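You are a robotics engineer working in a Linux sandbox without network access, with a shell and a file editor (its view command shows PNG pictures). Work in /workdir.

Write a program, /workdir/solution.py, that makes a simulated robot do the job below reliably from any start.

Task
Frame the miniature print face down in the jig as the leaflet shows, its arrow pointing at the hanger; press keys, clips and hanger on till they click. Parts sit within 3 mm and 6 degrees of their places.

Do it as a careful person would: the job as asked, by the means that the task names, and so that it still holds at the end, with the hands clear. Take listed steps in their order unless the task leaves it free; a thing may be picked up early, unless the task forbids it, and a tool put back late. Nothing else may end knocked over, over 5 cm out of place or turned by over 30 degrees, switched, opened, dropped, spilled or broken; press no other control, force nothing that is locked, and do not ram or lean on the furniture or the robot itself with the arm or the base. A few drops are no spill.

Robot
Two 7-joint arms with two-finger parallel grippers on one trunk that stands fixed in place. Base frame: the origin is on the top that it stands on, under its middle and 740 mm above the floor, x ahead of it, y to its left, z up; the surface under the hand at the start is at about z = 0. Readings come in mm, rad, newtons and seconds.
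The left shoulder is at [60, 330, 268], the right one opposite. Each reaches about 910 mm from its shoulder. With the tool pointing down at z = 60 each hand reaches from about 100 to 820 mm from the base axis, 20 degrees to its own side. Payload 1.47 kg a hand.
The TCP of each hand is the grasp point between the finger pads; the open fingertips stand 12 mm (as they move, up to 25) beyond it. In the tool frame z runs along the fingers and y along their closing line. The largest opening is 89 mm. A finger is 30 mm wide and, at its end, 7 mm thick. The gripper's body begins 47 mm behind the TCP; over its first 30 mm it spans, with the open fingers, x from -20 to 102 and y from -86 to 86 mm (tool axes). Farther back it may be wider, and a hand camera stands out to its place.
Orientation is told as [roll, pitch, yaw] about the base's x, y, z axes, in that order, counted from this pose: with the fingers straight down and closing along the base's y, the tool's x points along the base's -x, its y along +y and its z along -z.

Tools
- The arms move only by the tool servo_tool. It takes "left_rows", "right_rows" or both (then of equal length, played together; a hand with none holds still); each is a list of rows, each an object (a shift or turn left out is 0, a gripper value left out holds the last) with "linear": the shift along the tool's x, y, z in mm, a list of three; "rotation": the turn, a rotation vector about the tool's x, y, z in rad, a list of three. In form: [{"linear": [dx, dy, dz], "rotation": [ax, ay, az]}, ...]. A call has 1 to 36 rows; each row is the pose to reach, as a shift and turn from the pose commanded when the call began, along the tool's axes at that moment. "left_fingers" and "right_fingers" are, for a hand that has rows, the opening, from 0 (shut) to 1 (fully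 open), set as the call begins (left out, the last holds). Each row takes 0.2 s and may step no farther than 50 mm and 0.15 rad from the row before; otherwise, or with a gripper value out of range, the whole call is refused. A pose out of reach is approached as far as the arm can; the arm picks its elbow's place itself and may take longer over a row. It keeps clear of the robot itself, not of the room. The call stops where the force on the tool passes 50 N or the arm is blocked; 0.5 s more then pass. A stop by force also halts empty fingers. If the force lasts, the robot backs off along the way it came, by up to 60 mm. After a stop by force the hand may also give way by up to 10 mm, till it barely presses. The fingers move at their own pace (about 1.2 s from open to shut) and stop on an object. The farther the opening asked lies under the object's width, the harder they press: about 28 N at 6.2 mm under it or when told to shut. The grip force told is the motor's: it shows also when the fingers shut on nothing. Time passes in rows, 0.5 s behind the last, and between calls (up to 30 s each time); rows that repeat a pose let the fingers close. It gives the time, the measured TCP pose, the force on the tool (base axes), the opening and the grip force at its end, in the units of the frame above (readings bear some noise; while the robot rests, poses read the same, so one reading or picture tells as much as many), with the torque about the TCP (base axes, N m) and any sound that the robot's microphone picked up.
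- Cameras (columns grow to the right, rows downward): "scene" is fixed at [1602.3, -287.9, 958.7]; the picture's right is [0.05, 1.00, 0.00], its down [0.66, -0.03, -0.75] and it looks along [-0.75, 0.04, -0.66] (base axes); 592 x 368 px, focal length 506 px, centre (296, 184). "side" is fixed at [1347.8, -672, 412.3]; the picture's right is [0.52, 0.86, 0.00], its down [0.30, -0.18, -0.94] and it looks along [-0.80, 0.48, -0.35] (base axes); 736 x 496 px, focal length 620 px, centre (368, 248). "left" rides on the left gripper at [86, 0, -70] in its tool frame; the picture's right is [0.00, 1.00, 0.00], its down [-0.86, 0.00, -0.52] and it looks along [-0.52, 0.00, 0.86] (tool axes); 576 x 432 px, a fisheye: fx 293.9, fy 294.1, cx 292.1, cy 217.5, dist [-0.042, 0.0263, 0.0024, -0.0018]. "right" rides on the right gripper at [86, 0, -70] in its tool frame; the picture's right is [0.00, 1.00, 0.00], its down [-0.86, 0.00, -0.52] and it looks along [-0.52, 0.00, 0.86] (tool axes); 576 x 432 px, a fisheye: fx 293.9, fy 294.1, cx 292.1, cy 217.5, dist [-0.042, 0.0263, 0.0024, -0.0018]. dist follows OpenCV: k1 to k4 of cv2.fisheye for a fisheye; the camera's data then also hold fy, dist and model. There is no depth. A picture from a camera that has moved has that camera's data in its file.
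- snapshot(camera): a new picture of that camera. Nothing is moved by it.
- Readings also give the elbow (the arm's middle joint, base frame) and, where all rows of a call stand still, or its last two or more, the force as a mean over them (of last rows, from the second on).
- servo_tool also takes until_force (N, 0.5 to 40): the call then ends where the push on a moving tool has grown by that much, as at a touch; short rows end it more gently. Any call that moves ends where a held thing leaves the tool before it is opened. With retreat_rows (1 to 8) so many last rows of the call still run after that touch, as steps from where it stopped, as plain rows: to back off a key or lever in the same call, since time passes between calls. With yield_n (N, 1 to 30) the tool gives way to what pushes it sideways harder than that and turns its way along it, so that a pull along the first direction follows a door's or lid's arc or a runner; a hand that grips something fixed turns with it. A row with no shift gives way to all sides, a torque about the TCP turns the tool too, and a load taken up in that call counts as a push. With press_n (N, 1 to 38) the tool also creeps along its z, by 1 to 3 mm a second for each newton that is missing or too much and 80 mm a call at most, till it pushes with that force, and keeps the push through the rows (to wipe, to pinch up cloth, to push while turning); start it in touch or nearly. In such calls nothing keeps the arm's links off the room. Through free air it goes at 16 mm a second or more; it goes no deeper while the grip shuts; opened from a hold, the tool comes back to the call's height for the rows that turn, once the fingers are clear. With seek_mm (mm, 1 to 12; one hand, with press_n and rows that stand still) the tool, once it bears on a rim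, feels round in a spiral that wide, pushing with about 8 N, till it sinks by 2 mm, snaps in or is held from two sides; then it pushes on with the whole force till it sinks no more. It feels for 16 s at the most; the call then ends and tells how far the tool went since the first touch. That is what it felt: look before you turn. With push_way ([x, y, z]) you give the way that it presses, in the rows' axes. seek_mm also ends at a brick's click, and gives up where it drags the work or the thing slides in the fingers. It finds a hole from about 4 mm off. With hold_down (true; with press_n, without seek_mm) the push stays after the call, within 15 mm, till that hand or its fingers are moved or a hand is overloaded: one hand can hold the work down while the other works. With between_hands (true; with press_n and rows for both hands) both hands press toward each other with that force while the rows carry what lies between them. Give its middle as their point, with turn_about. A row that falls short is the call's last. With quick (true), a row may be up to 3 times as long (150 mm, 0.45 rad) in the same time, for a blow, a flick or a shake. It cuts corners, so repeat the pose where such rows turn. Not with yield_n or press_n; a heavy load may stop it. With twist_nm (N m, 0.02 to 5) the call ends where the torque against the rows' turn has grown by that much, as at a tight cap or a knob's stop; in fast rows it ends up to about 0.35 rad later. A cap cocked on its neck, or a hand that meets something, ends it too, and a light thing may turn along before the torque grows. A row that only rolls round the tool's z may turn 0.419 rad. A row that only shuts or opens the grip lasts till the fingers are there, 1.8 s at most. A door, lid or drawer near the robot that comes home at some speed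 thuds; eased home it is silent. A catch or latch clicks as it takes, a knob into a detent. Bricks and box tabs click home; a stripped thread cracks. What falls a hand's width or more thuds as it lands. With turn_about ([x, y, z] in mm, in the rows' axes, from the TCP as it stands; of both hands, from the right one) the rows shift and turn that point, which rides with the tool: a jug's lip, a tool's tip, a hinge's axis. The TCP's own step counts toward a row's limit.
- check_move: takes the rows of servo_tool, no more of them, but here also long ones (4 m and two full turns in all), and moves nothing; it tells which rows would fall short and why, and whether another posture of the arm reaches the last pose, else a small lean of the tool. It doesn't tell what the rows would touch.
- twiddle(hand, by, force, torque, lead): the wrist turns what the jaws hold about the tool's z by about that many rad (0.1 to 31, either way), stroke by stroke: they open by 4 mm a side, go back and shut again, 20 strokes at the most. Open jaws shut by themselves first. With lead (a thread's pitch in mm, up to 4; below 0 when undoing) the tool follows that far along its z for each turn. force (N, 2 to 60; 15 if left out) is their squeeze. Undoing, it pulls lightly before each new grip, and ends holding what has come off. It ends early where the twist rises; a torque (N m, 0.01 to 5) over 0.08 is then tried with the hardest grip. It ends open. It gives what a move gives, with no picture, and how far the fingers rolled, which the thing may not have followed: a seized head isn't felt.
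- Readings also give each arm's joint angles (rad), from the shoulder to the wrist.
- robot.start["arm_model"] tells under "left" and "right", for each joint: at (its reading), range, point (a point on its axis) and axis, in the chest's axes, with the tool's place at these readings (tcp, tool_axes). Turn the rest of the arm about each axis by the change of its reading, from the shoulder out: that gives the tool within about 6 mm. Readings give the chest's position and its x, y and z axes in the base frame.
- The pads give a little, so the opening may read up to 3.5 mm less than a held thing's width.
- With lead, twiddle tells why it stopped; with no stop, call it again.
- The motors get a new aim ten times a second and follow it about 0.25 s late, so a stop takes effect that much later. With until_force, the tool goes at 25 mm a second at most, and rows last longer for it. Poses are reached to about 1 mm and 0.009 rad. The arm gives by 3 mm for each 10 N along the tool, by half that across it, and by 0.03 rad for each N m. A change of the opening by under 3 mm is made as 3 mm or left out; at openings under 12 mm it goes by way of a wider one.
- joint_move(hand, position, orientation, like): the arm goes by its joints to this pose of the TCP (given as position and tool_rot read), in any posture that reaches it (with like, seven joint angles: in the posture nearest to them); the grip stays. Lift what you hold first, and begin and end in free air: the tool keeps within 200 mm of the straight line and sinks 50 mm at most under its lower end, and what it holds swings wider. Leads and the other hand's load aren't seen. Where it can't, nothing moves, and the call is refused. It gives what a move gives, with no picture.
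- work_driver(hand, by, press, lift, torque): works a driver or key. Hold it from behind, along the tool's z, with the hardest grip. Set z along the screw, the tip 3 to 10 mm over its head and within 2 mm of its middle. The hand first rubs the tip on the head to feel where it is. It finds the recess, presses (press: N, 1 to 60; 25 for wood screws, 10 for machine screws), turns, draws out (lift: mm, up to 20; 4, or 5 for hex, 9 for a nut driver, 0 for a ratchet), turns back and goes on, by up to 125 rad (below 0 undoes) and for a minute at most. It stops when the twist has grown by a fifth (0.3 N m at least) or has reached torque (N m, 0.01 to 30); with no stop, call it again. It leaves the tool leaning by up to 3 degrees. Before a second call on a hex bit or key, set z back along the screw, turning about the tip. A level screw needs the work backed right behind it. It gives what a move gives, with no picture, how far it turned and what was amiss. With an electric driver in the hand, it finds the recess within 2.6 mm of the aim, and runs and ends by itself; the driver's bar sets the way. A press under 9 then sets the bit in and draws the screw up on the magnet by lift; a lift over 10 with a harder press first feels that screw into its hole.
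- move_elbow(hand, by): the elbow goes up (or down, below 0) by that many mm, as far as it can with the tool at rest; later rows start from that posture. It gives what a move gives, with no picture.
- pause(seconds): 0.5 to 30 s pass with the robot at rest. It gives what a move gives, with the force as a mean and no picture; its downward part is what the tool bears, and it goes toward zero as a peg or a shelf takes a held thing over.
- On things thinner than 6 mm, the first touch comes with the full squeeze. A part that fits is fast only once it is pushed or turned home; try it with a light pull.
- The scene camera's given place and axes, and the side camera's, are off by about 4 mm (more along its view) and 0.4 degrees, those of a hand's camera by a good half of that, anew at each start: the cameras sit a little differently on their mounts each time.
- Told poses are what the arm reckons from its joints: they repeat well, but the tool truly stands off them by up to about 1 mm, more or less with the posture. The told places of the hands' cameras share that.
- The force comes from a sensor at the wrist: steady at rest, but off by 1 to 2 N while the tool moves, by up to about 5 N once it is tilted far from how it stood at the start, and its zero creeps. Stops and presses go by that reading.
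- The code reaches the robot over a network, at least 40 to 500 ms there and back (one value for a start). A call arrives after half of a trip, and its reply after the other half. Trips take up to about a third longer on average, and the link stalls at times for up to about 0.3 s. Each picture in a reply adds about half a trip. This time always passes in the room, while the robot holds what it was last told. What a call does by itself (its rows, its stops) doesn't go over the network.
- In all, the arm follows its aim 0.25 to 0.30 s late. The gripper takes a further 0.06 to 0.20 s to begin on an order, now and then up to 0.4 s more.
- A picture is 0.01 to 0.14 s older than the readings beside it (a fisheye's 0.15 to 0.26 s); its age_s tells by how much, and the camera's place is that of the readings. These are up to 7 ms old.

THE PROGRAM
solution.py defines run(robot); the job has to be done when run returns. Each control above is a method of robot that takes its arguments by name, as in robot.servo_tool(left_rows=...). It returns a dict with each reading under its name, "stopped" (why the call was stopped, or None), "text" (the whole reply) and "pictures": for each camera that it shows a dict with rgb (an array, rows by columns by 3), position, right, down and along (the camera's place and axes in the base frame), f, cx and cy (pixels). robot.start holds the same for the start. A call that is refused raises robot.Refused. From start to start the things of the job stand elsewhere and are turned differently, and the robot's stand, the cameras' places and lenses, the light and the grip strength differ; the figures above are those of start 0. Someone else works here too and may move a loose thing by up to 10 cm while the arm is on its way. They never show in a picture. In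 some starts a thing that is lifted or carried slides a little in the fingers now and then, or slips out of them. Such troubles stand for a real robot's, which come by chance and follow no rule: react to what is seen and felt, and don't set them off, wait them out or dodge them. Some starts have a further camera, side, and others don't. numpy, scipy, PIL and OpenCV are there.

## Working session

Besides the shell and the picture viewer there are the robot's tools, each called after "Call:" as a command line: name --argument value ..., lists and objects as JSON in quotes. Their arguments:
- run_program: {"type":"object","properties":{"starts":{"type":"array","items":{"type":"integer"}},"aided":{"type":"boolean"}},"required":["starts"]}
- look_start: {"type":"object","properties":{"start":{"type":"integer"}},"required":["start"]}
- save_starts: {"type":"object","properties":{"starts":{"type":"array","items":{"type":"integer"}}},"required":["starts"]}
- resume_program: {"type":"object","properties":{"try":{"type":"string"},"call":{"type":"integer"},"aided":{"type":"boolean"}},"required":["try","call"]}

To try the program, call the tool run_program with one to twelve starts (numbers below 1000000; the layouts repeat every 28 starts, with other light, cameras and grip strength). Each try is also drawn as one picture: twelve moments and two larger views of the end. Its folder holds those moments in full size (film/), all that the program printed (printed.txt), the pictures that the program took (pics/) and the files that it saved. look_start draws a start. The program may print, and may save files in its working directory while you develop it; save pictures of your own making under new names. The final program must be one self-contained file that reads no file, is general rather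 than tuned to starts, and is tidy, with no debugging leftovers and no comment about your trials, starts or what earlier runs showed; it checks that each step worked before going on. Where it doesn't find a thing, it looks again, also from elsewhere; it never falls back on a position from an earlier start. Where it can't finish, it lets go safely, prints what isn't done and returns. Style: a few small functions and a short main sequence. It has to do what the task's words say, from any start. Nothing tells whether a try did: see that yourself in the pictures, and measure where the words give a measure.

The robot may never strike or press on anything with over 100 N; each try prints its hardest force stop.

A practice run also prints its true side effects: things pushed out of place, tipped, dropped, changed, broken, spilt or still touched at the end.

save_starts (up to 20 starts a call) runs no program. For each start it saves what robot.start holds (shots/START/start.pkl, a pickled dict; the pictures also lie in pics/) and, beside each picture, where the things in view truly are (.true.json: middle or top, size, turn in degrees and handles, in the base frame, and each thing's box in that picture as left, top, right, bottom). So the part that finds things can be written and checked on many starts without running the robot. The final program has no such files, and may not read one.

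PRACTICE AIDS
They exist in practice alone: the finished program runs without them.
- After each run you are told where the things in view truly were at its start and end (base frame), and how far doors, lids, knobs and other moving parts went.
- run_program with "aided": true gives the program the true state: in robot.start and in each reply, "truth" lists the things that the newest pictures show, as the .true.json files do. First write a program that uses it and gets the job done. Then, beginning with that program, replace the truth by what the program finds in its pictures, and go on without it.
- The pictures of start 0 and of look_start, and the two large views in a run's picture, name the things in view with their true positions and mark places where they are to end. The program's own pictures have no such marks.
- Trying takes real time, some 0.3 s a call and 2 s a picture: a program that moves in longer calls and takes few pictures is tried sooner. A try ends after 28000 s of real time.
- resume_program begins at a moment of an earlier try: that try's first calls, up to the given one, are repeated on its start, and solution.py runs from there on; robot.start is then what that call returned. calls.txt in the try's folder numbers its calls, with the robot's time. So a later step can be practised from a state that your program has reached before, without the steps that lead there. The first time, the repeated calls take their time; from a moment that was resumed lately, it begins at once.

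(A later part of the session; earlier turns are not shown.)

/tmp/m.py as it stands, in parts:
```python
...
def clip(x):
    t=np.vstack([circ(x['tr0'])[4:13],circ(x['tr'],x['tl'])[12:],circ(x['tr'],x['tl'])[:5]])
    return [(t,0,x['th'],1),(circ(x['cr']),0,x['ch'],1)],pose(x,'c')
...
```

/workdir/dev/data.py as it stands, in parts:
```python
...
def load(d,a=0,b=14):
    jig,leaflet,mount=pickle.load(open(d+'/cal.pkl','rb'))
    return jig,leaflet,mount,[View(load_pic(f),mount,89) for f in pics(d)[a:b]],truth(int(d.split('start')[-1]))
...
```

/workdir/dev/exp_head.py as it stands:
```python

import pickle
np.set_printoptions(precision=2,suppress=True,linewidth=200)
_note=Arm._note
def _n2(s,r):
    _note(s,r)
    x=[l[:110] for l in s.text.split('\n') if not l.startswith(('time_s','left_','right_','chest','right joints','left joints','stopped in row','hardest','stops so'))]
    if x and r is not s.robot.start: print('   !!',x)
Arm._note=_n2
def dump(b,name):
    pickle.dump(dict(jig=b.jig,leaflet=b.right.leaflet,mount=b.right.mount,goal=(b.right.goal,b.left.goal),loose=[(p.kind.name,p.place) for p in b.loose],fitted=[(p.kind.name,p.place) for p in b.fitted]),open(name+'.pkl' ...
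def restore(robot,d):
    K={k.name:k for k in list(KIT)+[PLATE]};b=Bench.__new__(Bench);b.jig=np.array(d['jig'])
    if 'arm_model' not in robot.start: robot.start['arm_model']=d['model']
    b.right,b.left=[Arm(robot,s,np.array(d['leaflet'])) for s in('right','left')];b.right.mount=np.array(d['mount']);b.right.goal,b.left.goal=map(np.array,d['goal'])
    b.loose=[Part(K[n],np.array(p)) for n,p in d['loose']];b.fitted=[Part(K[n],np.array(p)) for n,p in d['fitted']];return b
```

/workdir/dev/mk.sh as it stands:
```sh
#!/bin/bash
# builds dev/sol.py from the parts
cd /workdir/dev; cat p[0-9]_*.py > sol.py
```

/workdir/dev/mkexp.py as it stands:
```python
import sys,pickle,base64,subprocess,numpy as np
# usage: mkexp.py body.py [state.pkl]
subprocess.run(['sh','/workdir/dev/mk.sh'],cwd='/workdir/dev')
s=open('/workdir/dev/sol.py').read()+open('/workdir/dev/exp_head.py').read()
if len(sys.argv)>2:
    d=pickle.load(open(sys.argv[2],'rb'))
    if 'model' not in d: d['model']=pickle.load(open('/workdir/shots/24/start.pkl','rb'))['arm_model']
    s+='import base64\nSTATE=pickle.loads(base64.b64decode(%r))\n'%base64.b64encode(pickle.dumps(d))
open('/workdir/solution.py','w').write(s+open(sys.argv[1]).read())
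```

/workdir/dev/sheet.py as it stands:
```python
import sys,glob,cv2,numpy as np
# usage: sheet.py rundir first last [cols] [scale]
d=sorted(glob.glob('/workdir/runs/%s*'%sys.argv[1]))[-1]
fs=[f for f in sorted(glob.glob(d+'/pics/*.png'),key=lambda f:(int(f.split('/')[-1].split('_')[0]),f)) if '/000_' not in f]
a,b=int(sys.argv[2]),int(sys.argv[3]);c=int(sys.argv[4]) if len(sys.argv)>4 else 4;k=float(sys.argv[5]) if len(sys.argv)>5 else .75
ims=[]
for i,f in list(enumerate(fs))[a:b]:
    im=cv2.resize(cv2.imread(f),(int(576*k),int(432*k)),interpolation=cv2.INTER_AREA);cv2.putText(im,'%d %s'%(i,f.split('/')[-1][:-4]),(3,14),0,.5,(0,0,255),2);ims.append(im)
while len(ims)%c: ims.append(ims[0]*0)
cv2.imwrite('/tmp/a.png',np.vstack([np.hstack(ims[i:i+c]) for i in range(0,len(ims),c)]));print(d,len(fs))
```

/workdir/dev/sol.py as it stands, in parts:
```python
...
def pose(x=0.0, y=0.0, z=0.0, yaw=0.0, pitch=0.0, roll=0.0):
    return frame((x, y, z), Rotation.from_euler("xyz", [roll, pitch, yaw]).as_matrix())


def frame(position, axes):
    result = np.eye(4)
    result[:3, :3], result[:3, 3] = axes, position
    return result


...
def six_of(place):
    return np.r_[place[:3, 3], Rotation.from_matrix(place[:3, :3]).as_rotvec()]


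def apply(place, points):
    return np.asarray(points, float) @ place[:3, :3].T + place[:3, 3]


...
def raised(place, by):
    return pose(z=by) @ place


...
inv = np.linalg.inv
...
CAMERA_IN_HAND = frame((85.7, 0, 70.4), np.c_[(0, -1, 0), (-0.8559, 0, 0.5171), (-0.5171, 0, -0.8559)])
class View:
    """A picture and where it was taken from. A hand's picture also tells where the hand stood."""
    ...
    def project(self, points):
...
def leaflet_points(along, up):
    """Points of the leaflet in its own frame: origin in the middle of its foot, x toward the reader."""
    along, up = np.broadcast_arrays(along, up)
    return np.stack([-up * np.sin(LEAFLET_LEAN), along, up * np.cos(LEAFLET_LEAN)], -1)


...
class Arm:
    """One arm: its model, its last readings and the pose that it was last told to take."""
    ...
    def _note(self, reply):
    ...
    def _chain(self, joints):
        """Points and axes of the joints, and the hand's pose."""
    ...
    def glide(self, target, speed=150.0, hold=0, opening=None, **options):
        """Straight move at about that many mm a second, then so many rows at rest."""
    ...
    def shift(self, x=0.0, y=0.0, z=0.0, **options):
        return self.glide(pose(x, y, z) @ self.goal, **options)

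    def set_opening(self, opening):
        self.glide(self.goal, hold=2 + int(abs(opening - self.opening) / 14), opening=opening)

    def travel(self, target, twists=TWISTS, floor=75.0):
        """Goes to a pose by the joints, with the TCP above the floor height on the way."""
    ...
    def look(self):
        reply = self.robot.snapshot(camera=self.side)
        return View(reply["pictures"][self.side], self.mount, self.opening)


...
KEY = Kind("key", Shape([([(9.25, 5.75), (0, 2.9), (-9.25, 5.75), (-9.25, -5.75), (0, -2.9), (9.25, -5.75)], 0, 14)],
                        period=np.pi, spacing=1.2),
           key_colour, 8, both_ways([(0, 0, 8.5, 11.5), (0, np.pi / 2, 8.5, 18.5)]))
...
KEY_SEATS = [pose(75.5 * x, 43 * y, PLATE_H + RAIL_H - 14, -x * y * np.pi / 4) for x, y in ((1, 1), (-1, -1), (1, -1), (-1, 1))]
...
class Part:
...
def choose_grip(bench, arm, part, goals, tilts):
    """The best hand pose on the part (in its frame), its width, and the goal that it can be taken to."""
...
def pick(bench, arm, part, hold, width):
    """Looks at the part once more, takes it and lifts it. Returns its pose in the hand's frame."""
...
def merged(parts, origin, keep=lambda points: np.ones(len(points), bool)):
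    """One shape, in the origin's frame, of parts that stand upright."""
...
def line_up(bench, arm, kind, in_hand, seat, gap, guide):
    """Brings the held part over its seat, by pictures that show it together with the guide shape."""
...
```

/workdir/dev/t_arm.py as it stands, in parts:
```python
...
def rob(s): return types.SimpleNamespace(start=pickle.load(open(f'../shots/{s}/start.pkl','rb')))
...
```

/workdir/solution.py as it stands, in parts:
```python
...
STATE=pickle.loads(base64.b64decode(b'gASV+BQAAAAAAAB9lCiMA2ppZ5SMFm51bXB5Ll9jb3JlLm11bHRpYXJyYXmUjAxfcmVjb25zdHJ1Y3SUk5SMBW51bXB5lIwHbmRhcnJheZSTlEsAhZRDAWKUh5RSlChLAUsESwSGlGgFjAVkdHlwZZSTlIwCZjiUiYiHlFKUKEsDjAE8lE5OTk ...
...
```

```bash
cd /workdir; cat runs/010_start24/printed.txt | cut -c1-200 | head -52
```

```text
0 cmd [ 477.2 -315.4   97.5] [  0.06   0.1  -44.91] read [ 477.2 -315.5   97.6] [  0.     0.   -45.01] cam [ 477.84 -316.5    97.87] [  0.11  -0.02 -44.93]
x cmd [ 477.4 -315.4   97.5] [  0.06   0.1  -44.91] read [ 477.2 -315.5   97.6] [  0.     0.   -45.01] cam [ 477.84 -316.5    97.87] [  0.11  -0.02 -44.93]
x cmd [ 477.6 -315.4   97.5] [  0.06   0.1  -44.91] read [ 477.2 -315.5   97.6] [  0.     0.   -45.01] cam [ 477.84 -316.5    97.86] [  0.11  -0.02 -44.93]
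x cmd [ 477.8 -315.4   97.5] [  0.06   0.1  -44.91] read [ 477.2 -315.5   97.6] [  0.     0.   -45.01] cam [ 477.84 -316.5    97.86] [  0.11  -0.02 -44.93]
x cmd [ 478.  -315.4   97.5] [  0.06   0.1  -44.91] read [ 477.2 -315.5   97.6] [  0.     0.   -45.01] cam [ 477.84 -316.5    97.86] [  0.11  -0.02 -44.93]
x cmd [ 478.2 -315.4   97.5] [  0.06   0.1  -44.91] read [ 477.2 -315.5   97.6] [  0.     0.   -45.01] cam [ 477.84 -316.5    97.86] [  0.11  -0.02 -44.93]
x cmd [ 478.4 -315.4   97.5] [  0.06   0.1  -44.91] read [ 478.3 -315.6   97.6] [  0.     0.   -45.01] cam [ 478.84 -316.31   97.76] [  0.12  -0.03 -44.92]
x cmd [ 478.6 -315.4   97.5] [  0.06   0.1  -44.91] read [ 478.3 -315.6   97.6] [  0.     0.   -45.01] cam [ 478.74 -316.31   97.76] [  0.12  -0.03 -44.92]
x cmd [ 478.8 -315.4   97.5] [  0.06   0.1  -44.91] read [ 478.3 -315.6   97.6] [  0.     0.   -45.01] cam [ 478.74 -316.31   97.76] [  0.12  -0.03 -44.92]
x cmd [ 479.  -315.4   97.5] [  0.06   0.1  -44.91] read [ 478.3 -315.6   97.6] [  0.     0.   -45.01] cam [ 478.74 -316.31   97.76] [  0.12  -0.03 -44.92]
x cmd [ 479.2 -315.4   97.5] [  0.06   0.1  -44.91] read [ 478.3 -315.6   97.6] [  0.     0.   -45.01] cam [ 478.74 -316.31   97.76] [  0.12  -0.03 -44.92]
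x cmd [ 479.4 -315.4   97.5] [  0.06   0.1  -44.91] read [ 478.3 -315.6   97.6] [  0.     0.   -45.01] cam [ 478.74 -316.31   97.76] [  0.12  -0.03 -44.92]
x cmd [ 479.6 -315.4   97.5] [  0.06   0.1  -44.91] read [ 478.3 -315.6   97.6] [  0.     0.   -45.01] cam [ 478.74 -316.31   97.76] [  0.12  -0.03 -44.92]
-x cmd [ 479.4 -315.4   97.5] [  0.06   0.1  -44.91] read [ 478.3 -315.6   97.6] [  0.     0.   -45.01] cam [ 478.74 -316.31   97.76] [  0.12  -0.03 -44.92]
-x cmd [ 479.2 -315.4   97.5] [  0.06   0.1  -44.91] read [ 478.3 -315.6   97.6] [  0.     0.   -45.01] cam [ 478.74 -316.31   97.76] [  0.12  -0.03 -44.92]
-x cmd [ 479.  -315.4   97.5] [  0.06   0.1  -44.91] read [ 478.3 -315.6   97.6] [  0.     0.   -45.01] cam [ 478.74 -316.31   97.76] [  0.12  -0.03 -44.92]
-x cmd [ 478.8 -315.4   97.5] [  0.06   0.1  -44.91] read [ 478.3 -315.6   97.6] [  0.     0.   -45.01] cam [ 478.74 -316.31   97.76] [  0.12  -0.03 -44.92]
-x cmd [ 478.6 -315.4   97.5] [  0.06   0.1  -44.91] read [ 478.3 -315.6   97.6] [  0.     0.   -45.01] cam [ 478.74 -316.31   97.76] [  0.12  -0.03 -44.92]
-x cmd [ 478.4 -315.4   97.5] [  0.06   0.1  -44.91] read [ 478.3 -315.6   97.6] [  0.     0.   -45.01] cam [ 478.74 -316.31   97.76] [  0.12  -0.03 -44.92]
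y cmd [ 478.4 -315.2   97.5] [  0.06   0.1  -44.91] read [ 478.3 -315.6   97.6] [  0.     0.   -45.01]
y cmd [ 478.4 -315.    97.5] [  0.06   0.1  -44.91] read [ 478.3 -315.6   97.6] [  0.     0.   -45.01]
y cmd [ 478.4 -314.8   97.5] [  0.06   0.1  -44.91] read [ 478.3 -314.7   97.4] [  0.    0.  -44.9]
y cmd [ 478.4 -314.6   97.5] [  0.06   0.1  -44.91] read [ 478.3 -314.8   97.4] [  0.     0.   -45.01]
y cmd [ 478.4 -314.4   97.5] [  0.06   0.1  -44.91] read [ 478.3 -314.8   97.4] [  0.     0.   -45.01]
y cmd [ 478.4 -314.2   97.5] [  0.06   0.1  -44.91] read [ 478.3 -314.8   97.4] [  0.     0.   -45.01]
y cmd [ 478.4 -314.    97.5] [  0.06   0.1  -44.91] read [ 478.3 -314.8   97.4] [  0.     0.   -45.01]
y cmd [ 478.4 -313.8   97.5] [  0.06   0.1  -44.91] read [ 478.3 -314.8   97.4] [  0.     0.   -45.01]
z cmd [ 478.4 -313.8   97.7] [  0.06   0.1  -44.91] read [ 478.3 -314.8   97.4] [  0.     0.   -45.01]
z cmd [ 478.4 -313.8   97.9] [  0.06   0.1  -44.91] read [ 478.3 -314.8   97.4] [  0.     0.   -45.01]
z cmd [ 478.4 -313.8   98.1] [  0.06   0.1  -44.91] read [ 478.4 -314.7   98.5] [  0.     0.   -45.01]
z cmd [ 478.4 -313.8   98.3] [  0.06   0.1  -44.91] read [ 478.3 -314.7   98.5] [  0.     0.   -45.01]
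z cmd [ 478.4 -313.8   98.5] [  0.06   0.1  -44.91] read [ 478.3 -314.7   98.5] [  0.     0.   -45.01]
z cmd [ 478.4 -313.8   98.7] [  0.06   0.1  -44.91] read [ 478.3 -314.7   98.5] [  0.     0.   -45.01]
z cmd [ 478.4 -313.8   98.9] [  0.06   0.1  -44.91] read [ 478.2 -314.5   99.5] [  0.     0.   -45.01]
z cmd [ 478.4 -313.8   99.1] [  0.06   0.1  -44.91] read [ 478.2 -314.5   99.4] [  0.     0.   -45.01]
r5 cmd [ 478.4 -313.8   99.1] [  0.06   0.1  -44.76] read [ 478.2 -314.5   99.4] [  0.     0.   -45.01]
r5 cmd [ 478.4 -313.8   99.1] [  0.06   0.1  -44.61] read [ 478.2 -314.5   99.4] [  0.     0.   -44.38]
r5 cmd [ 478.4 -313.8   99.1] [  0.06   0.1  -44.46] read [ 478.2 -314.5   99.4] [  0.    0.  -44.5]
r5 cmd [ 478.4 -313.8   99.1] [  0.06   0.1  -44.31] read [ 478.2 -314.5   99.4] [  0.    0.  -44.5]
r5 cmd [ 478.4 -313.8   99.1] [  0.06   0.1  -44.16] read [ 478.2 -314.5   99.4] [  0.    0.  -44.5]
r5 cmd [ 478.4 -313.8   99.1] [  0.06   0.1  -44.01] read [ 478.2 -314.5   99.3] [  0.     0.   -43.98]
r5 cmd [ 478.4 -313.8   99.1] [  0.06   0.1  -43.86] read [ 478.2 -314.5   99.3] [  0.     0.   -43.98]
r5 cmd [ 478.4 -313.8   99.1] [  0.06   0.1  -43.71] read [ 478.2 -314.5   99.3] [  0.     0.   -43.98]
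r4 cmd [ 478.4 -313.8   99.1] [ -0.04   0.21 -43.72] read [ 478.2 -314.5   99.3] [  0.     0.   -43.98] cam [ 478.55 -315.58   99.48] [  0.11  -0.01 -43.91]
r4 cmd [ 478.4 -313.8   99.1] [ -0.14   0.32 -43.72] read [ 478.2 -314.5   99.3] [  0.     0.   -43.98] cam [ 478.56 -315.59   99.48] [  0.1   -0.01 -43.91]
r4 cmd [ 478.4 -313.8   99.1] [ -0.25   0.43 -43.72] read [ 478.4 -314.5   99.3] [ -0.29   0.29 -43.98] cam [ 478.86 -315.47   99.41] [ -0.24   0.34 -43.92]
r4 cmd [ 478.4 -313.8   99.1] [ -0.35   0.53 -43.72] read [ 478.3 -314.5   99.3] [ -0.29   0.4  -43.98] cam [ 478.76 -315.47   99.41] [ -0.24   0.34 -43.92]
r4 cmd [ 478.4 -313.8   99.1] [ -0.45   0.64 -43.72] read [ 478.3 -314.5   99.3] [ -0.29   0.4  -43.98] cam [ 478.76 -315.48   99.41] [ -0.24   0.34 -43.92]
r4 cmd [ 478.4 -313.8   99.1] [ -0.56   0.75 -43.72] read [ 478.5 -314.6   99.3] [ -0.57   0.69 -43.98] cam [ 478.99 -315.43   99.56] [ -0.57   0.71 -43.94]
r4 cmd [ 478.4 -313.8   99.1] [ -0.66   0.86 -43.72] read [ 478.4 -314.6   99.3] [ -0.57   0.69 -43.98] cam [ 478.89 -315.44   99.56] [ -0.57   0.7  -43.94]
r4 cmd [ 478.4 -313.8   99.1] [ -0.76   0.97 -43.72] read [ 478.4 -314.6   99.3] [ -0.57   0.69 -43.98] cam [ 478.88 -315.44   99.56] [ -0.57   0.71 -43.94]
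r3 cmd [ 478.4 -313.8   99.1] [ -0.66   1.07 -43.72] read [ 478.4 -314.6   99.3] [ -0.57   0.69 -43.98] cam [ 478.89 -315.43   99.56] [ -0.57   0.71 -43.94]
```

```bash
cd /workdir/dev
cat > /tmp/e.py <<'E'
def run(robot):
    b=restore(robot,STATE);arm=b.right
    keys=sorted([p for p in b.loose if p.kind is KEY],key=lambda p:np.linalg.norm(p.place[:3,3]-arm.shoulder))
    for n,(p,seat) in enumerate(zip(keys[:2],KEY_SEATS)):
        (hold,width,goal),cost=choose_grip(b,arm,p,[b.jig@seat,b.jig@seat@pose(yaw=np.pi)],(0,))
        seat=inv(b.jig)@goal
        ih=pick(b,arm,p,hold,width)
        ih,goal=line_up(b,arm,KEY,ih,seat,18,merged(b.fitted,b.jig))
        if n: arm.shift(x=1.5,hold=1)
        rel=lambda: six_of(inv(goal)@arm.hand@ih)*[1,1,1,57,57,57]
        arm.shift(z=-11,speed=15,until_force=4,hold=1)
        print('  down',rel(),arm.force);arm.look()
        if n or arm.stopped:
            arm.glide(arm.goal,hold=5,press_n=12,seek_mm=3)
            print('  seek',rel(),arm.force,arm.text[-400:]);arm.look()
        arm.set_opening(width+8);arm.shift(z=25,hold=1);arm.look()
        arm.set_opening(0)
        top=goal@pose(z=14)@hold@pose(z=-hold[2,3]+25)
        arm.glide(raised(top,10),hold=1)
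        arm.glide(raised(top,-3),speed=15,until_force=3,hold=1);print('  touch',(arm.hand-top)[:3,3],arm.force)
        for f in (8,16,24,32,38):
            arm.glide(arm.goal,hold=6,press_n=f);print('  press',f,(arm.hand-top)[:3,3],arm.force)
            if 'click' in arm.text: break
        arm.shift(z=45,hold=1,opening=89);arm.set_opening(89);arm.look()
        b.fitted.append(Part(KEY,goal))
    dump(b,'s2')
E
python3 mkexp.py /tmp/e.py ../runs/009_start24/s1.pkl
```

```text
(no output)
```

Call:
resume_program --try "009_start24" --call 141

```text
start 24: the program ran to its end; ended at 305 s after 70 calls; force stops 0; side effects: none; picture: runs/011_start24/film.png
truly, at the start (base frame, mm): short frame rail middle [698.0, -557.0, 21.0], turned -135.0 degrees; long frame rail middle [737.0, -387.0, 21.0], turned 135.0 degrees; short frame rail middle [208.0, -70.0, 21.0], turned -124.0 degrees; long frame rail middle [405.0, -55.0, 21.0], turned 135.0 degrees; clear pane middle [580.0, -424.0, 18.0], turned 135.0 degrees; window mat middle [647.0, -491.0, 18.0], turned 135.0 degrees; miniature print middle [368.0, -212.0, 18.0], turned 135.0 degrees; backing board middle [301.0, -145.0, 23.0], turned 135.0 degrees; butterfly key middle [836.0, -383.0, 16.0], turned -41.0 degrees; butterfly key middle [844.0, -325.0, 16.0], turned -21.0 degrees; butterfly key middle [690.0, -201.0, 16.0], turned 58.0 degrees; butterfly key middle [629.0, -150.0, 16.0], turned 121.0 degrees; brass clip middle [535.0, -101.0, 15.0], turned 70.0 degrees; brass clip middle [878.0, -396.0, 15.0], turned -88.0 degrees; brass clip middle [583.0, -116.0, 15.0], turned -94.0 degrees; brass clip middle [304.0, -32.0, 15.0], turned 12.0 degrees
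truly, at the end (base frame, mm): short frame rail middle [582.0, -209.0, 35.0], turned 135.0 degrees; long frame rail middle [502.0, -232.0, 35.0], turned -135.0 degrees; short frame rail middle [479.0, -312.0, 35.0], turned -45.0 degrees; long frame rail middle [559.0, -289.0, 35.0], turned 45.0 degrees; clear pane middle [580.0, -424.0, 18.0], turned 135.0 degrees; window mat middle [647.0, -491.0, 18.0], turned 135.0 degrees; miniature print middle [368.0, -212.0, 18.0], turned 135.0 degrees; backing board middle [301.0, -145.0, 23.0], turned 135.0 degrees; butterfly key middle [836.0, -383.0, 16.0], turned -41.0 degrees; butterfly key middle [845.0, -325.0, 16.0], turned -21.0 degrees; butterfly key middle [508.0, -344.0, 34.0], turned -44.0 degrees; butterfly key middle [554.0, -177.0, 34.0], turned -45.0 degrees; brass clip middle [535.0, -101.0, 15.0], turned 70.0 degrees; brass clip middle [879.0, -396.0, 15.0], turned -88.0 degrees; brass clip middle [584.0, -116.0, 15.0], turned -94.0 degrees; brass clip middle [304.0, -32.0, 15.0], turned 12.0 degrees
36 -0.31]
  line 0.81/48 0.84/930 inhand [-0.22  0.27 -0.48 -0.   -0.32 -0.12] base [-0.18 -0.05  0.68 -0.01] miss [ 0.01 -0.29 -0.68  0.19 -0.41  0.18]
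  line 0.75/50 0.83/930 inhand [-0.18  0.25 -0.46 -0.   -0.37 -0.12] base [-0.23 -0.12  0.67 -0.01] miss [ 0.02 -0.33 -0.74  0.18 -0.47  0.19]
  down [-0.83  1.49 10.85  0.16 -0.36 -0.36] [-0.6  0.  -0.2]
   !! ['the right tool went since the first touch: [-1.6, 0.5, -6.7]']
  seek [-1.66  2.06  4.25 -0.06 -0.65  0.22] [-0.7  0.1  1.2] , 0.71, 0.297]
right_elbow: [208.9, -283.0, 521.1]
right joints allow a turn about the tool's z of: [3.491, -4.014]
the right tool went since the first touch: [-1.6, 0.5, -6.7]
chest position: [0.0, 0.0, 267.8]
chest axes: [[1.0, 0.0, 0.0], [0.0, 1.0, 0.0], [0.0, 0.0, 1.0]]
stopped in row 6 (right hand): it sank and bears again, or is held from two sides; the commanded pose is now the measured one
  touch [ 0.81 -0.06  0.13] [-0.2 -0.1  0.8]
  press 8 [ 1.31  0.14 -0.37] [-1.9 -1.   7.4]
   !! ['heard: snap']
  press 16 [ 1.51  0.24 -1.17] [-6.8 -2.5 17. ]
  press 24 [ 1.71  0.34 -1.17] [-10.   -3.6  22.9]
  press 32 [ 1.81  0.34 -1.17] [-14.8  -3.7  32.3]
  press 38 [ 1.91  0.34 -1.17] [-18.   -4.6  38.3]
  pick key support 0.87 [-0.23  0.4  -0.03 -0.    0.    0.  ]
  grip 12.0 20.6 [0.03 0.25 0.4 ]
  line 0.85/51 0.85/956 inhand [-0.56 -0.72 -0.74  0.   -0.59 -0.18] base [ 0.11 -0.34  0.34 -0.02] miss [-0.25 -1.13 -0.89  0.2  -0.61  0.03]
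  line 0.84/50 0.84/968 inhand [-0.38 -0.75 -0.57  0.   -0.71  0.05] base [-0.01 -0.3   0.36 -0.04] miss [ 0.02 -0.13 -0.86  0.2  -0.75  0.29]
  down [ 1.66  0.61 12.96  0.1  -0.66  0.2 ] [-0.9  0.   0.9]
   !! ['the right tool went since the first touch: [-4.3, 1.3, -8.5]']
  seek [-2.61  1.9   4.16  0.1  -0.55  0.08] [ 0.  -0.9  0.1] 0.627, -0.037]
right_elbow: [166.9, -332.1, 546.1]
right joints allow a turn about the tool's z of: [3.142, -3.142]
the right tool went since the first touch: [-4.3, 1.3, -8.5]
chest position: [0.0, 0.0, 267.8]
chest axes: [[1.0, 0.0, 0.0], [0.0, 1.0, 0.0], [0.0, 0.0, 1.0]]
stopped in row 6 (right hand): it sank and bears again, or is held from two sides; the commanded pose is now the measured one
  touch [-0.15 -0.53  0.24] [-0.6 -0.4  0.8]
   !! ['heard: snap']
  press 8 [ 0.55 -0.63 -0.96] [-2.7 -0.4  8.2]
  press 16 [ 0.55 -0.63 -0.96] [-6.2  0.  14.6]
  press 24 [ 0.65 -0.63 -1.06] [-10.9   0.1  23.5]
  press 32 [ 0.85 -0.63 -1.06] [-15.4   0.3  32.2]
  press 38 [ 0.95 -0.73 -1.06] [-18.8   0.5  38.8]
```

```bash
cd /workdir; cat runs/011_start24/printed.txt | cut -c1-200 | head -9; cat runs/011_start24/calls.txt | tail -72 | awk '{printf "%s %s %s; ", $1,$2,$4}'; python3 dev/sheet.py 011 0 40 4 .7 | tail -1; ls runs/011_start24/pics/*.png | wc -l
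```

```text
  pick key support 0.82 [ 0.17  0.31  0.06  0.    0.   -0.  ]
  grip 12.0 17.9 [-0.04  0.21 -0.22]
  line 0.77/48 0.87/940 inhand [-0.18  0.28 -0.41 -0.   -0.33 -0.06] base [-0.4  -0.22  0.36  0.02] miss [ 0.81 -0.4  -0.36  0.16 -0.41 -0.24]
  line 0.77/51 0.86/938 inhand [-0.24  0.23 -0.55 -0.   -0.43 -0.01] base [-0.21 -0.14  0.48  0.01] miss [-0.35 -0.45 -0.62  0.17 -0.51  0.31]
  line 0.84/50 0.86/951 inhand [-0.3   0.25 -0.54  0.   -0.28 -0.12] base [-0.4  -0.28  0.62  0.01] miss [-0.08  0.76 -0.75  0.15 -0.36 -0.31]
  line 0.81/48 0.84/930 inhand [-0.22  0.27 -0.48 -0.   -0.32 -0.12] base [-0.18 -0.05  0.68 -0.01] miss [ 0.01 -0.29 -0.68  0.19 -0.41  0.18]
  line 0.75/50 0.83/930 inhand [-0.18  0.25 -0.46 -0.   -0.37 -0.12] base [-0.23 -0.12  0.67 -0.01] miss [ 0.02 -0.33 -0.74  0.18 -0.47  0.19]
  down [-0.83  1.49 10.85  0.16 -0.36 -0.36] [-0.6  0.  -0.2]
   !! ['the right tool went since the first touch: [-1.6, 0.5, -6.7]']
140 201.6 servo_tool; 141 201.7 snapshot; 142 206.5 joint_move; 143 208.8 servo_tool; 144 208.9 snapshot; 145 210.7 servo_tool; 146 212.8 servo_tool; 147 212.9 snapshot; 148 215.1 servo_tool; 149 216.3 servo_tool; 150 220.4 joint_move; 151 221.7 servo_tool; 152 221.9 snapshot; 153 223.3 servo_tool; 154 223.5 snapshot; 155 224.9 servo_tool; 156 225.1 snapshot; 157 226.5 servo_tool; 158 226.7 snapshot; 159 228.1 servo_tool; 160 228.3 snapshot; 161 229.7 servo_tool; 162 231.3 servo_tool; 163 231.4 snapshot; 164 234.6 servo_tool; 165 234.7 snapshot; 166 236.2 servo_tool; 167 237.3 servo_tool; 168 237.4 snapshot; 169 239.4 servo_tool; 170 240.5 servo_tool; 171 242.3 servo_tool; 172 244.4 servo_tool; 173 246.4 servo_tool; 174 248.5 servo_tool; 175 250.6 servo_tool; 176 252.7 servo_tool; 177 253.9 servo_tool; 178 255.2 servo_tool; 179 255.3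 snapshot; 180 258.4 joint_move; 181 260.7 servo_tool; 182 260.8 snapshot; 183 262.6 servo_tool; 184 264.7 servo_tool; 185 264.8 snapshot; 186 266.7 servo_tool; 187 268.1 servo_tool; 188 270.8 joint_move; 189 272.0 servo_tool; 190 272.1 snapshot; 191 273.6 servo_tool; 192 273.8 snapshot; 193 275.1 servo_tool; 194 276.5 servo_tool; 195 276.6 snapshot; 196 284.0 servo_tool; 197 284.2 snapshot; 198 285.7 servo_tool; 199 286.8 servo_tool; 200 286.9 snapshot; 201 288.9 servo_tool; 202 289.9 servo_tool; 203 291.7 servo_tool; 204 293.8 servo_tool; 205 295.9 servo_tool; 206 297.9 servo_tool; 207 300.0 servo_tool; 208 302.1 servo_tool; 209 303.9 servo_tool; 210 305.2 servo_tool; 211 305.3 snapshot; /workdir/runs/011_start24 20
20
```

View /tmp/a.png

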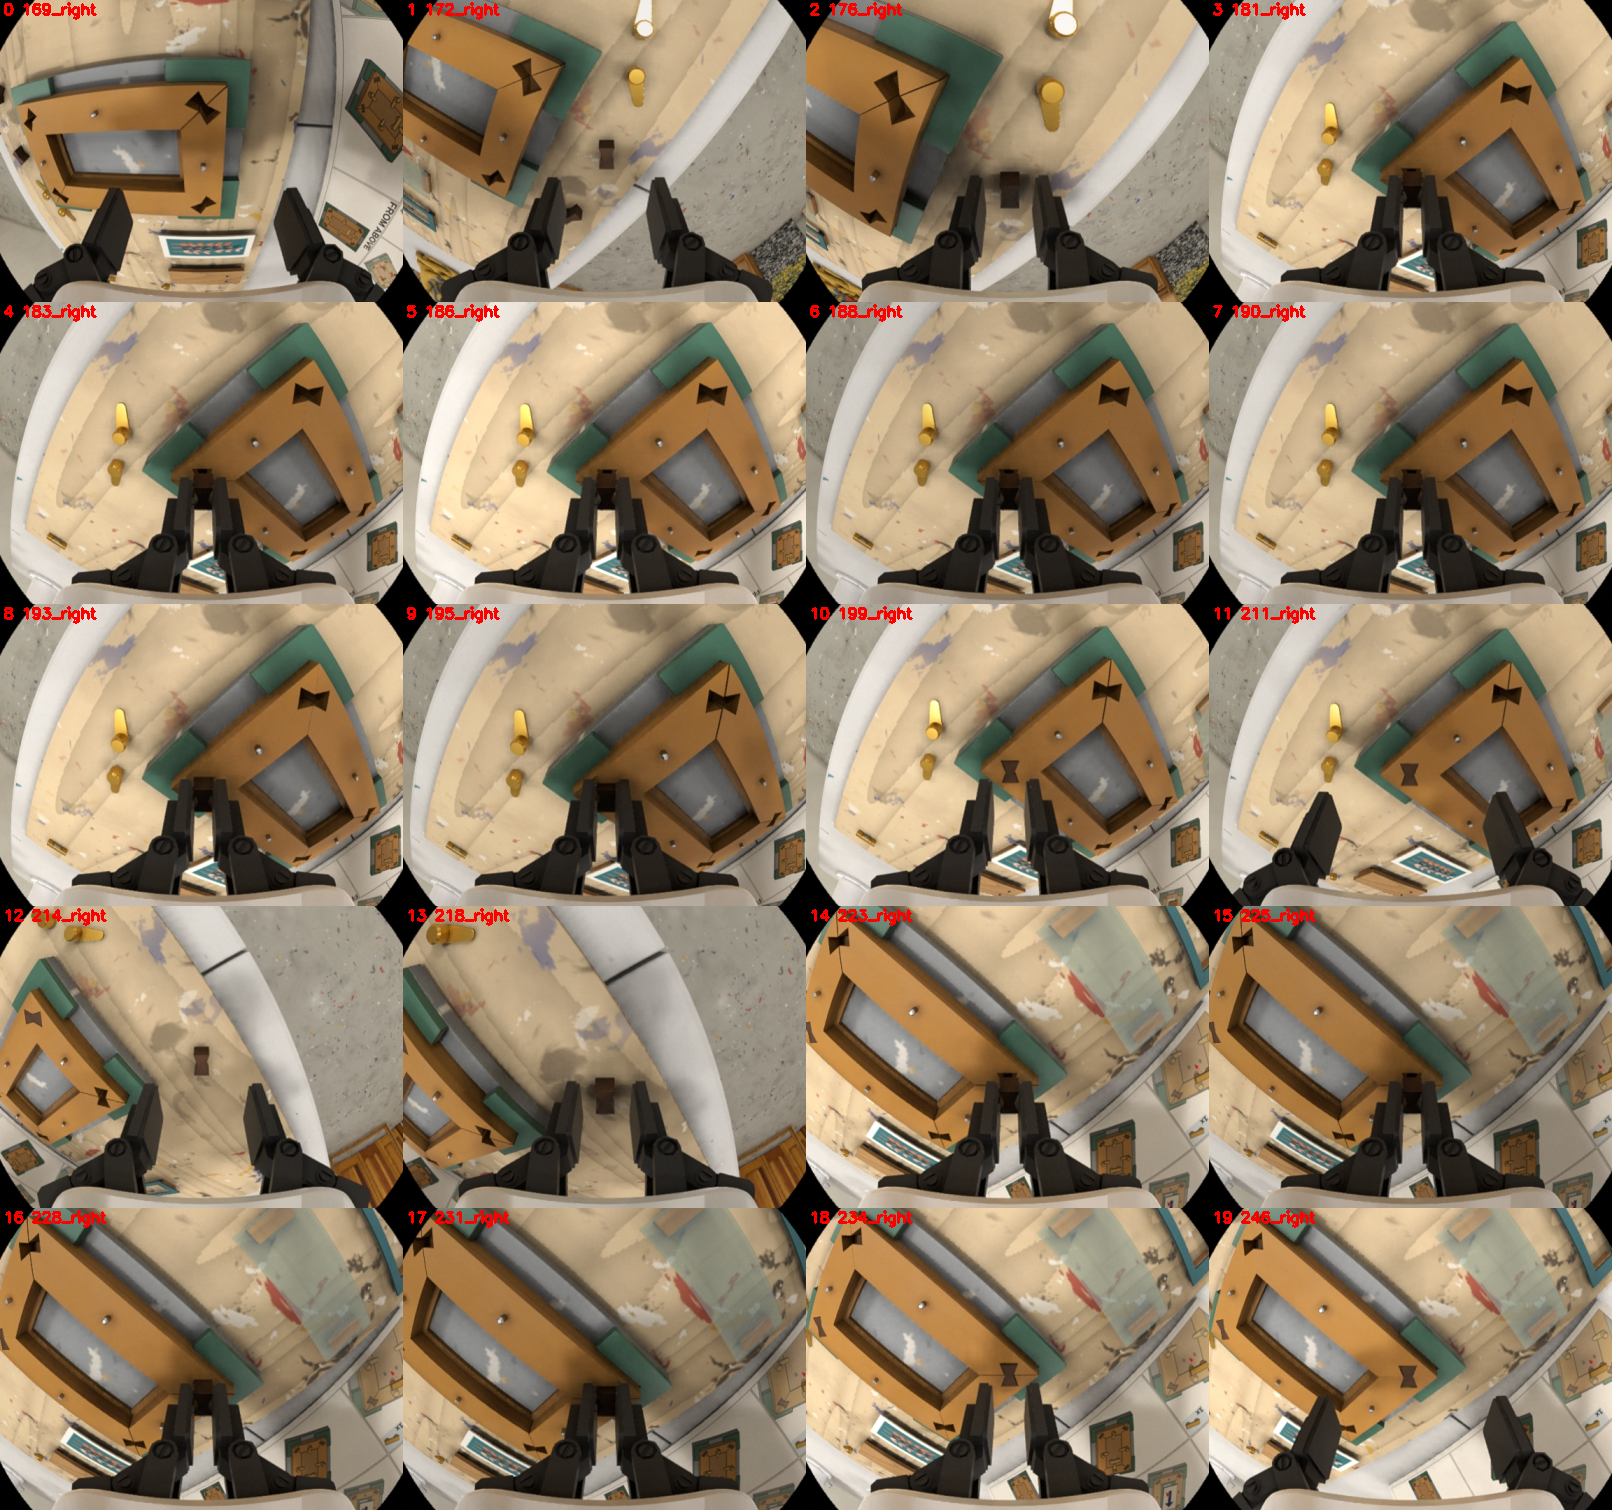

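```bash
cd /workdir/dev
grep -v "joints allow" ../runs/009_start13/printed.txt | cut -c1-250 | tail -22; cat t_arm.py; python3 -c "
import pickle,numpy as np
np.set_printoptions(precision=3,suppress=True,linewidth=200)
s=pickle.load(open('/workdir/shots/13/start.pkl','rb'))
for k,v in s['arm_model']['right'].items(): print(k,np.array(v))
print(list(s['pictures']))
d=pickle.load(open('/workdir/runs/009_start13/s0.pkl','rb'));print(d['leaflet'],d['jig'])
for n,p in d['loose']: print(n,p[:3,3])
"
```

```text
  grip 30.0 26.9 [0.05 0.14 0.57]
  line 0.80/263 0.94/184 inhand [ 0.1   1.18  0.5  -0.   -0.14  0.02] base [-0.26 -0.45  0.22  0.09] miss [-1.64  1.26  0.91 -0.05 -0.01 -0.14]
  line 0.81/263 0.90/192 inhand [ 0.05  1.17  0.49 -0.   -0.12  0.03] base [-0.21 -0.37  0.36  0.01] miss [ 0.16  0.22  0.66 -0.02  0.02 -0.05]
  line 0.80/263 0.90/192 inhand [ 0.05  1.18  0.48 -0.   -0.11  0.02] base [-0.28 -0.33  0.37  0.02] miss [ 0.16  0.26  0.64 -0.02  0.02 -0.06]
  line 0.81/263 0.89/192 inhand [ 0.05  1.19  0.49 -0.   -0.14  0.01] base [-0.21 -0.41  0.38  0.02] miss [ 0.16  0.28  0.64 -0.02 -0.01 -0.07]
  line 0.82/263 0.91/192 inhand [ 0.03  1.17  0.43 -0.   -0.05 -0.  ] base [-0.28 -0.42  0.12  0.1 ] miss [-0.66 -0.84 -0.03 -0.03  0.1   0.33]
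  down [ 1.07  1.78 -0.02] [-0.4 -0.1  1. ]
  result 0.9409406 [ 0.19 -0.04  0.01 -0.    0.   -0.03]
long rail 21.460193575538383
   !! ['the right upper arm leant on something, up to 38 N', 'hardest press of base, trunk or arm so far: 38 N']
  pick long rail support 0.95 [-0.09 -0.12  0.04 -0.    0.    0.  ]
  grip 22.8 0.2 [ 2.23  0.51 26.98]
Traceback (most recent call last):
  File "solution.py", line 903, in run
    ih=pick(b,arm,p,hold,width)
  File "solution.py", line 841, in pick
    raise Trouble("the %s is not in the fingers" % kind.name)
<run_path>.Trouble: the long rail is not in the fingers
from sol import *
import pickle,time,types
np.set_printoptions(precision=2,suppress=True,linewidth=200)
C=pickle.load(open('coarse.pkl','rb'))
def rob(s): return types.SimpleNamespace(start=pickle.load(open(f'../shots/{s}/start.pkl','rb')))
if __name__=='__main__':
  for s in range(28):
    J,L=C[s];r=Arm(rob(s),'right',L);l=Arm(rob(s),'left',L)
    if s==0: print(r._chain(r.joints)[2]-r.hand,l._chain(l.joints)[2]-l.hand)
    o=[];t=time.time()
    for y in(280,140,0,-140,-280):
      for x in(-50,110):
        h=camera_pose(apply(J,(x,y,0)),250,yaw_of(J)-np.pi/2,0.15);q=r.posture(h);o.append(-99 if q is None else int(r.clearance(q)))
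    p=[]
    for a in range(4):
        h=camera_pose(apply(J,(0,0,20)),190,yaw_of(J)+a*np.pi/2,0.45);q=r.posture(h);p.append(-99 if q is None else int(r.clearance(q)))
    print(s,int(r.clearance(r.joints)),o,p,round(time.time()-t,2))
at [-0.967 -0.561  0.712  2.353  0.376  1.252  2.683]
range [[-3.054  3.054]
 [-2.025  2.059]
 [-3.054  3.054]
 [-0.052  3.159]
 [-3.054  3.054]
 [-1.658  3.107]
 [-3.054  3.054]]
point [[  60.  -330.     0. ]
 [  60.  -330.     0. ]
 [ -28.4 -201.7  248.2]
 [  18.9 -210.   269.3]
 [ 343.5 -338.4  231.2]
 [ 343.5 -338.4  231.2]
 [ 411.9 -372.   134.4]]
axis [[ 0.     0.     1.   ]
 [ 0.823  0.568  0.   ]
 [-0.302  0.438  0.847]
 [ 0.31   0.885 -0.347]
 [ 0.852 -0.42  -0.311]
 [ 0.443  0.897  0.002]
 [ 0.003  0.001 -1.   ]]
slides [False False False False False False False]
tcp [ 412.3 -371.8  -15.4]
tool_axes [[-1.    -0.    -0.003]
 [-0.     1.     0.001]
 [ 0.003  0.001 -1.   ]]
['scene', 'right', 'left', 'side']
[[   0.744   -0.668    0.     398.385]
 [   0.668    0.744    0.    -419.625]
 [   0.       0.       1.       0.   ]
 [   0.       0.       0.       1.   ]] [[   0.709   -0.706   -0.     529.799]
 [   0.706    0.709    0.    -262.686]
 [   0.      -0.       1.       9.   ]
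 [   0.       0.       0.       1.   ]]
long rail [ 843.719 -448.177    8.943]
long rail [405.89  -53.933   8.753]
short rail [253.87  -50.145   8.994]
short rail [ 726.622 -566.226    9.232]
backing [ 390.545 -224.005   18.075]
mat [ 646.165 -492.63    17.364]
pane [ 579.12  -425.451   16.458]
hanger [360.698  83.398   8.915]
clip [ 305.832 -127.313    9.077]
clip [ 639.247 -320.308    8.848]
clip [513.651  -4.738   9.251]
clip [ 811.984 -381.133    9.139]
key [388.602 119.423   8.795]
key [ 817.038 -325.198    8.91 ]
key [ 576.58  -110.079    8.944]
key [ 751.172 -327.271    9.068]
block [ 262.518 -182.1      9.105]
block [ 336.565 -108.722    9.464]
```

```bash
cd /workdir/dev; cat > /tmp/e.py <<'E'
def look_at(eye,point):
    z=np.array(point,float)-eye;z/=np.linalg.norm(z);x=np.cross(z,(0,0,1));x/=np.linalg.norm(x)
    return frame(eye,np.c_[x,np.cross(z,x),z])@inv(CAMERA_IN_HAND)
def run(robot):
    b=restore(robot,STATE);arm=b.right;l=b.left
    arm.goal=arm.hand;l.goal=l.hand
    log=[]
    def snap(names):
        for n in names:
            r=robot.snapshot(camera=n);log.append((r['pictures'][n],r['right_joint angles'],r['left_joint angles']))
    arm.travel(pose(700,-400,260,-0.1,-0.6),floor=200,twists=(0,))
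    snap(['scene','side'])
    for eye,pt in (((300,20,420),(130,-330,330)),((130,-20,380),(130,-330,330)),((330,-90,620),(130,-330,330)),((520,-80,420),(330,-330,400))):
        h=look_at(np.array(eye,float),pt)
        try:
            a=Rotation.from_matrix((h@pose(yaw=np.pi))[:3,:3]).as_euler('xyz')
            r=robot.joint_move(hand='left',position=list(h[:3,3]),orientation=list(a));l._note(r);l.goal=h
            l.glide(h,hold=2);snap(['left'])
        except robot.Refused as e: print('refused',str(e)[:150])
    pickle.dump(log,open('log.pkl','wb'))
E
python3 mkexp.py /tmp/e.py ../runs/009_start13/s0.pkl
```

```text
(no output)
```

Call:
run_program --starts '[13]'

```text
start 13: the program crashed; ended at 4 s after 2 calls; force stops 0; side effects: none; picture: runs/012_start13/film.png
truly, at the start (base frame, mm): short frame rail middle [728.0, -562.0, 21.0], turned -15.0 degrees; long frame rail middle [846.0, -448.0, 21.0], turned -140.0 degrees; short frame rail middle [252.0, -49.0, 21.0], turned 85.0 degrees; long frame rail middle [405.0, -55.0, 21.0], turned 135.0 degrees; clear pane middle [580.0, -424.0, 18.0], turned 135.0 degrees; window mat middle [647.0, -491.0, 18.0], turned 135.0 degrees; miniature print middle [368.0, -213.0, 22.0], turned 135.0 degrees; backing board middle [392.0, -224.0, 23.0], turned 130.0 degrees; butterfly key middle [818.0, -324.0, 16.0], turned 97.0 degrees; butterfly key middle [752.0, -326.0, 16.0], turned 74.0 degrees; butterfly key middle [389.0, 120.0, 16.0], turned 80.0 degrees; butterfly key middle [577.0, -109.0, 16.0], turned 88.0 degrees; brass clip middle [634.0, -312.0, 15.0], turned 41.0 degrees; brass clip middle [808.0, -371.0, 15.0], turned 29.0 degrees; brass clip middle [313.0,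 -133.0, 15.0], turned -134.0 degrees; brass clip middle [523.0, -1.0, 15.0], turned -77.0 degrees
truly, at the end (base frame, mm): short frame rail middle [728.0, -562.0, 21.0], turned -15.0 degrees; long frame rail middle [846.0, -448.0, 21.0], turned -140.0 degrees; short frame rail middle [252.0, -49.0, 21.0], turned 85.0 degrees; long frame rail middle [405.0, -55.0, 21.0], turned 135.0 degrees; clear pane middle [580.0, -424.0, 18.0], turned 135.0 degrees; window mat middle [647.0, -491.0, 18.0], turned 135.0 degrees; miniature print middle [368.0, -213.0, 22.0], turned 135.0 degrees; backing board middle [392.0, -224.0, 23.0], turned 130.0 degrees; butterfly key middle [818.0, -324.0, 16.0], turned 97.0 degrees; butterfly key middle [752.0, -326.0, 16.0], turned 74.0 degrees; butterfly key middle [389.0, 120.0, 16.0], turned 80.0 degrees; butterfly key middle [577.0, -109.0, 16.0], turned 88.0 degrees; brass clip middle [634.0, -312.0, 15.0], turned 41.0 degrees; brass clip middle [808.0, -371.0, 15.0], turned 29.0 degrees; brass clip middle [313.0, -133.0, 15.0], turned -134.0 degrees; brass clip middle [523.0, -1.0, 15.0], turned -77.0 degrees
Traceback (most recent call last):
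  File "solution.py", line 909, in run
    snap(['scene','side'])
    ~~~~^^^^^^^^^^^^^^^^^^
  File "solution.py", line 907, in snap
    r=robot.snapshot(camera=n);log.append((r['pictures'][n],r['right_joint angles'],r['left_joint angles']))
                                                            ~^^^^^^^^^^^^^^^^^^^^^^
KeyError: 'right_joint angles'
```

```bash
cd /workdir/dev; sed -i "s/r\['right_joint angles'\],r\['left_joint angles'\]/arm.joints,l.joints/" /tmp/e.py; python3 mkexp.py /tmp/e.py ../runs/009_start13/s0.pkl
```

```text
(no output)
```

Call:
run_program --starts '[13]'

```text
start 13: the program ran to its end; ended at 26 s after 13 calls; force stops 0; side effects: none; picture: runs/013_start13/film.png
truly, at the start (base frame, mm): short frame rail middle [728.0, -562.0, 21.0], turned -15.0 degrees; long frame rail middle [846.0, -448.0, 21.0], turned -140.0 degrees; short frame rail middle [252.0, -49.0, 21.0], turned 85.0 degrees; long frame rail middle [405.0, -55.0, 21.0], turned 135.0 degrees; clear pane middle [580.0, -424.0, 18.0], turned 135.0 degrees; window mat middle [647.0, -491.0, 18.0], turned 135.0 degrees; miniature print middle [368.0, -213.0, 22.0], turned 135.0 degrees; backing board middle [392.0, -224.0, 23.0], turned 130.0 degrees; butterfly key middle [818.0, -324.0, 16.0], turned 97.0 degrees; butterfly key middle [752.0, -326.0, 16.0], turned 74.0 degrees; butterfly key middle [389.0, 120.0, 16.0], turned 80.0 degrees; butterfly key middle [577.0, -109.0, 16.0], turned 88.0 degrees; brass clip middle [634.0, -312.0, 15.0], turned 41.0 degrees; brass clip middle [808.0, -371.0, 15.0], turned 29.0 degrees; brass clip middle [313.0, -133.0, 15.0], turned -134.0 degrees; brass clip middle [523.0, -1.0, 15.0],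 turned -77.0 degrees
truly, at the end (base frame, mm): short frame rail middle [728.0, -562.0, 21.0], turned -15.0 degrees; long frame rail middle [846.0, -448.0, 21.0], turned -140.0 degrees; short frame rail middle [252.0, -49.0, 21.0], turned 85.0 degrees; long frame rail middle [405.0, -55.0, 21.0], turned 135.0 degrees; clear pane middle [580.0, -424.0, 18.0], turned 135.0 degrees; window mat middle [647.0, -491.0, 18.0], turned 135.0 degrees; miniature print middle [368.0, -213.0, 22.0], turned 135.0 degrees; backing board middle [392.0, -224.0, 23.0], turned 130.0 degrees; butterfly key middle [818.0, -324.0, 16.0], turned 97.0 degrees; butterfly key middle [752.0, -326.0, 16.0], turned 74.0 degrees; butterfly key middle [389.0, 120.0, 16.0], turned 80.0 degrees; butterfly key middle [577.0, -109.0, 16.0], turned 88.0 degrees; brass clip middle [634.0, -312.0, 15.0], turned 41.0 degrees; brass clip middle [808.0, -371.0, 15.0], turned 29.0 degrees; brass clip middle [313.0, -133.0, 15.0], turned -134.0 degrees; brass clip middle [523.0, -1.0, 15.0], turned -77.0 degrees
refused it found no way there; nothing moved
```

```bash
cd /workdir/dev; cat > t_links.py <<'E'
from t_arm import *
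log=pickle.load(open('../runs/013_start13/log.pkl','rb'));d=pickle.load(open('../runs/009_start13/s0.pkl','rb'))
arm=Arm(rob(13),'right',d['leaflet'])
ims=[]
for pic,qr,ql in log:
    v=View(pic);k=1.4 if pic.get('model')=='fisheye' else 2.8
    im=cv2.resize(np.ascontiguousarray(pic['rgb'][...,::-1]),None,fx=k,fy=k,interpolation=cv2.INTER_CUBIC)
    P,A,H=arm._chain(qr);pr=lambda p:np.round((v.project(np.array(p))+.5)*k-.5).astype(np.int32)
    if hasattr(arm,'_balls'):
      for *c,r in arm._balls(qr):
        c=np.array(c);w=c-v.place[:3,3];D=np.linalg.norm(w);w/=D;u=np.cross(w,(0,0,1));u/=np.linalg.norm(u);t=np.cross(w,u);a=np.arange(30)[:,None]*np.pi/15
        cv2.polylines(im,[pr(c+r/np.sqrt(max(1-(r/D)**2,.1))*(np.cos(a)*u+np.sin(a)*t))],True,(0,200,0),1,cv2.LINE_AA)
    for p,a in zip(P,A):
        cv2.line(im,*map(tuple,pr([p-60*a,p+60*a])),(0,0,255),1,cv2.LINE_AA);cv2.circle(im,tuple(pr([p])[0]),3,(255,0,0),-1);cv2.circle(im,tuple(pr([p+60*a])[0]),2,(0,0,255),-1)
    e=np.vstack([leaflet_points(np.linspace(-210,210,20),310),leaflet_points(210,np.linspace(310,0,20)),leaflet_points(np.linspace(210,-210,20),0),leaflet_points(-210,np.linspace(0,310,20))])
    cv2.polylines(im,[pr(apply(d['leaflet'],e))],True,(255,0,255),1,cv2.LINE_AA)
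    if k>2:
        c=pr([P[3]])[0];x=int(np.clip(c[0]-403,0,im.shape[1]-806));y=int(np.clip(c[1]-200,0,im.shape[0]-605));im=im[y:y+605,x:x+806]
    ims.append(im[:605,:806])
ims=ims[2:]+ims[:1]
cv2.imwrite('/tmp/a.png',np.vstack([np.hstack(ims[:2]),np.hstack(ims[2:4])]));print(len(log),qr,P,A)
E
python3 t_links.py
```

```text
5 [-0.14  0.21  0.03  1.94 -0.01  0.39 -0.  ] [[  60.13 -329.88  268.  ]
 [  60.13 -329.88  268.  ]
 [ 121.54 -338.49  554.41]
 [ 172.51 -343.94  543.29]
 [ 499.53 -378.25  420.05]
 [ 499.53 -378.25  420.05]
 [ 616.33 -390.4   382.81]] [[ 0.    0.    1.  ]
 [ 0.14  0.99  0.  ]
 [ 0.21 -0.03  0.98]
 [ 0.11  0.99  0.01]
 [ 0.83 -0.09 -0.55]
 [ 0.1   0.99  0.  ]
 [ 0.56 -0.06 -0.83]]
```

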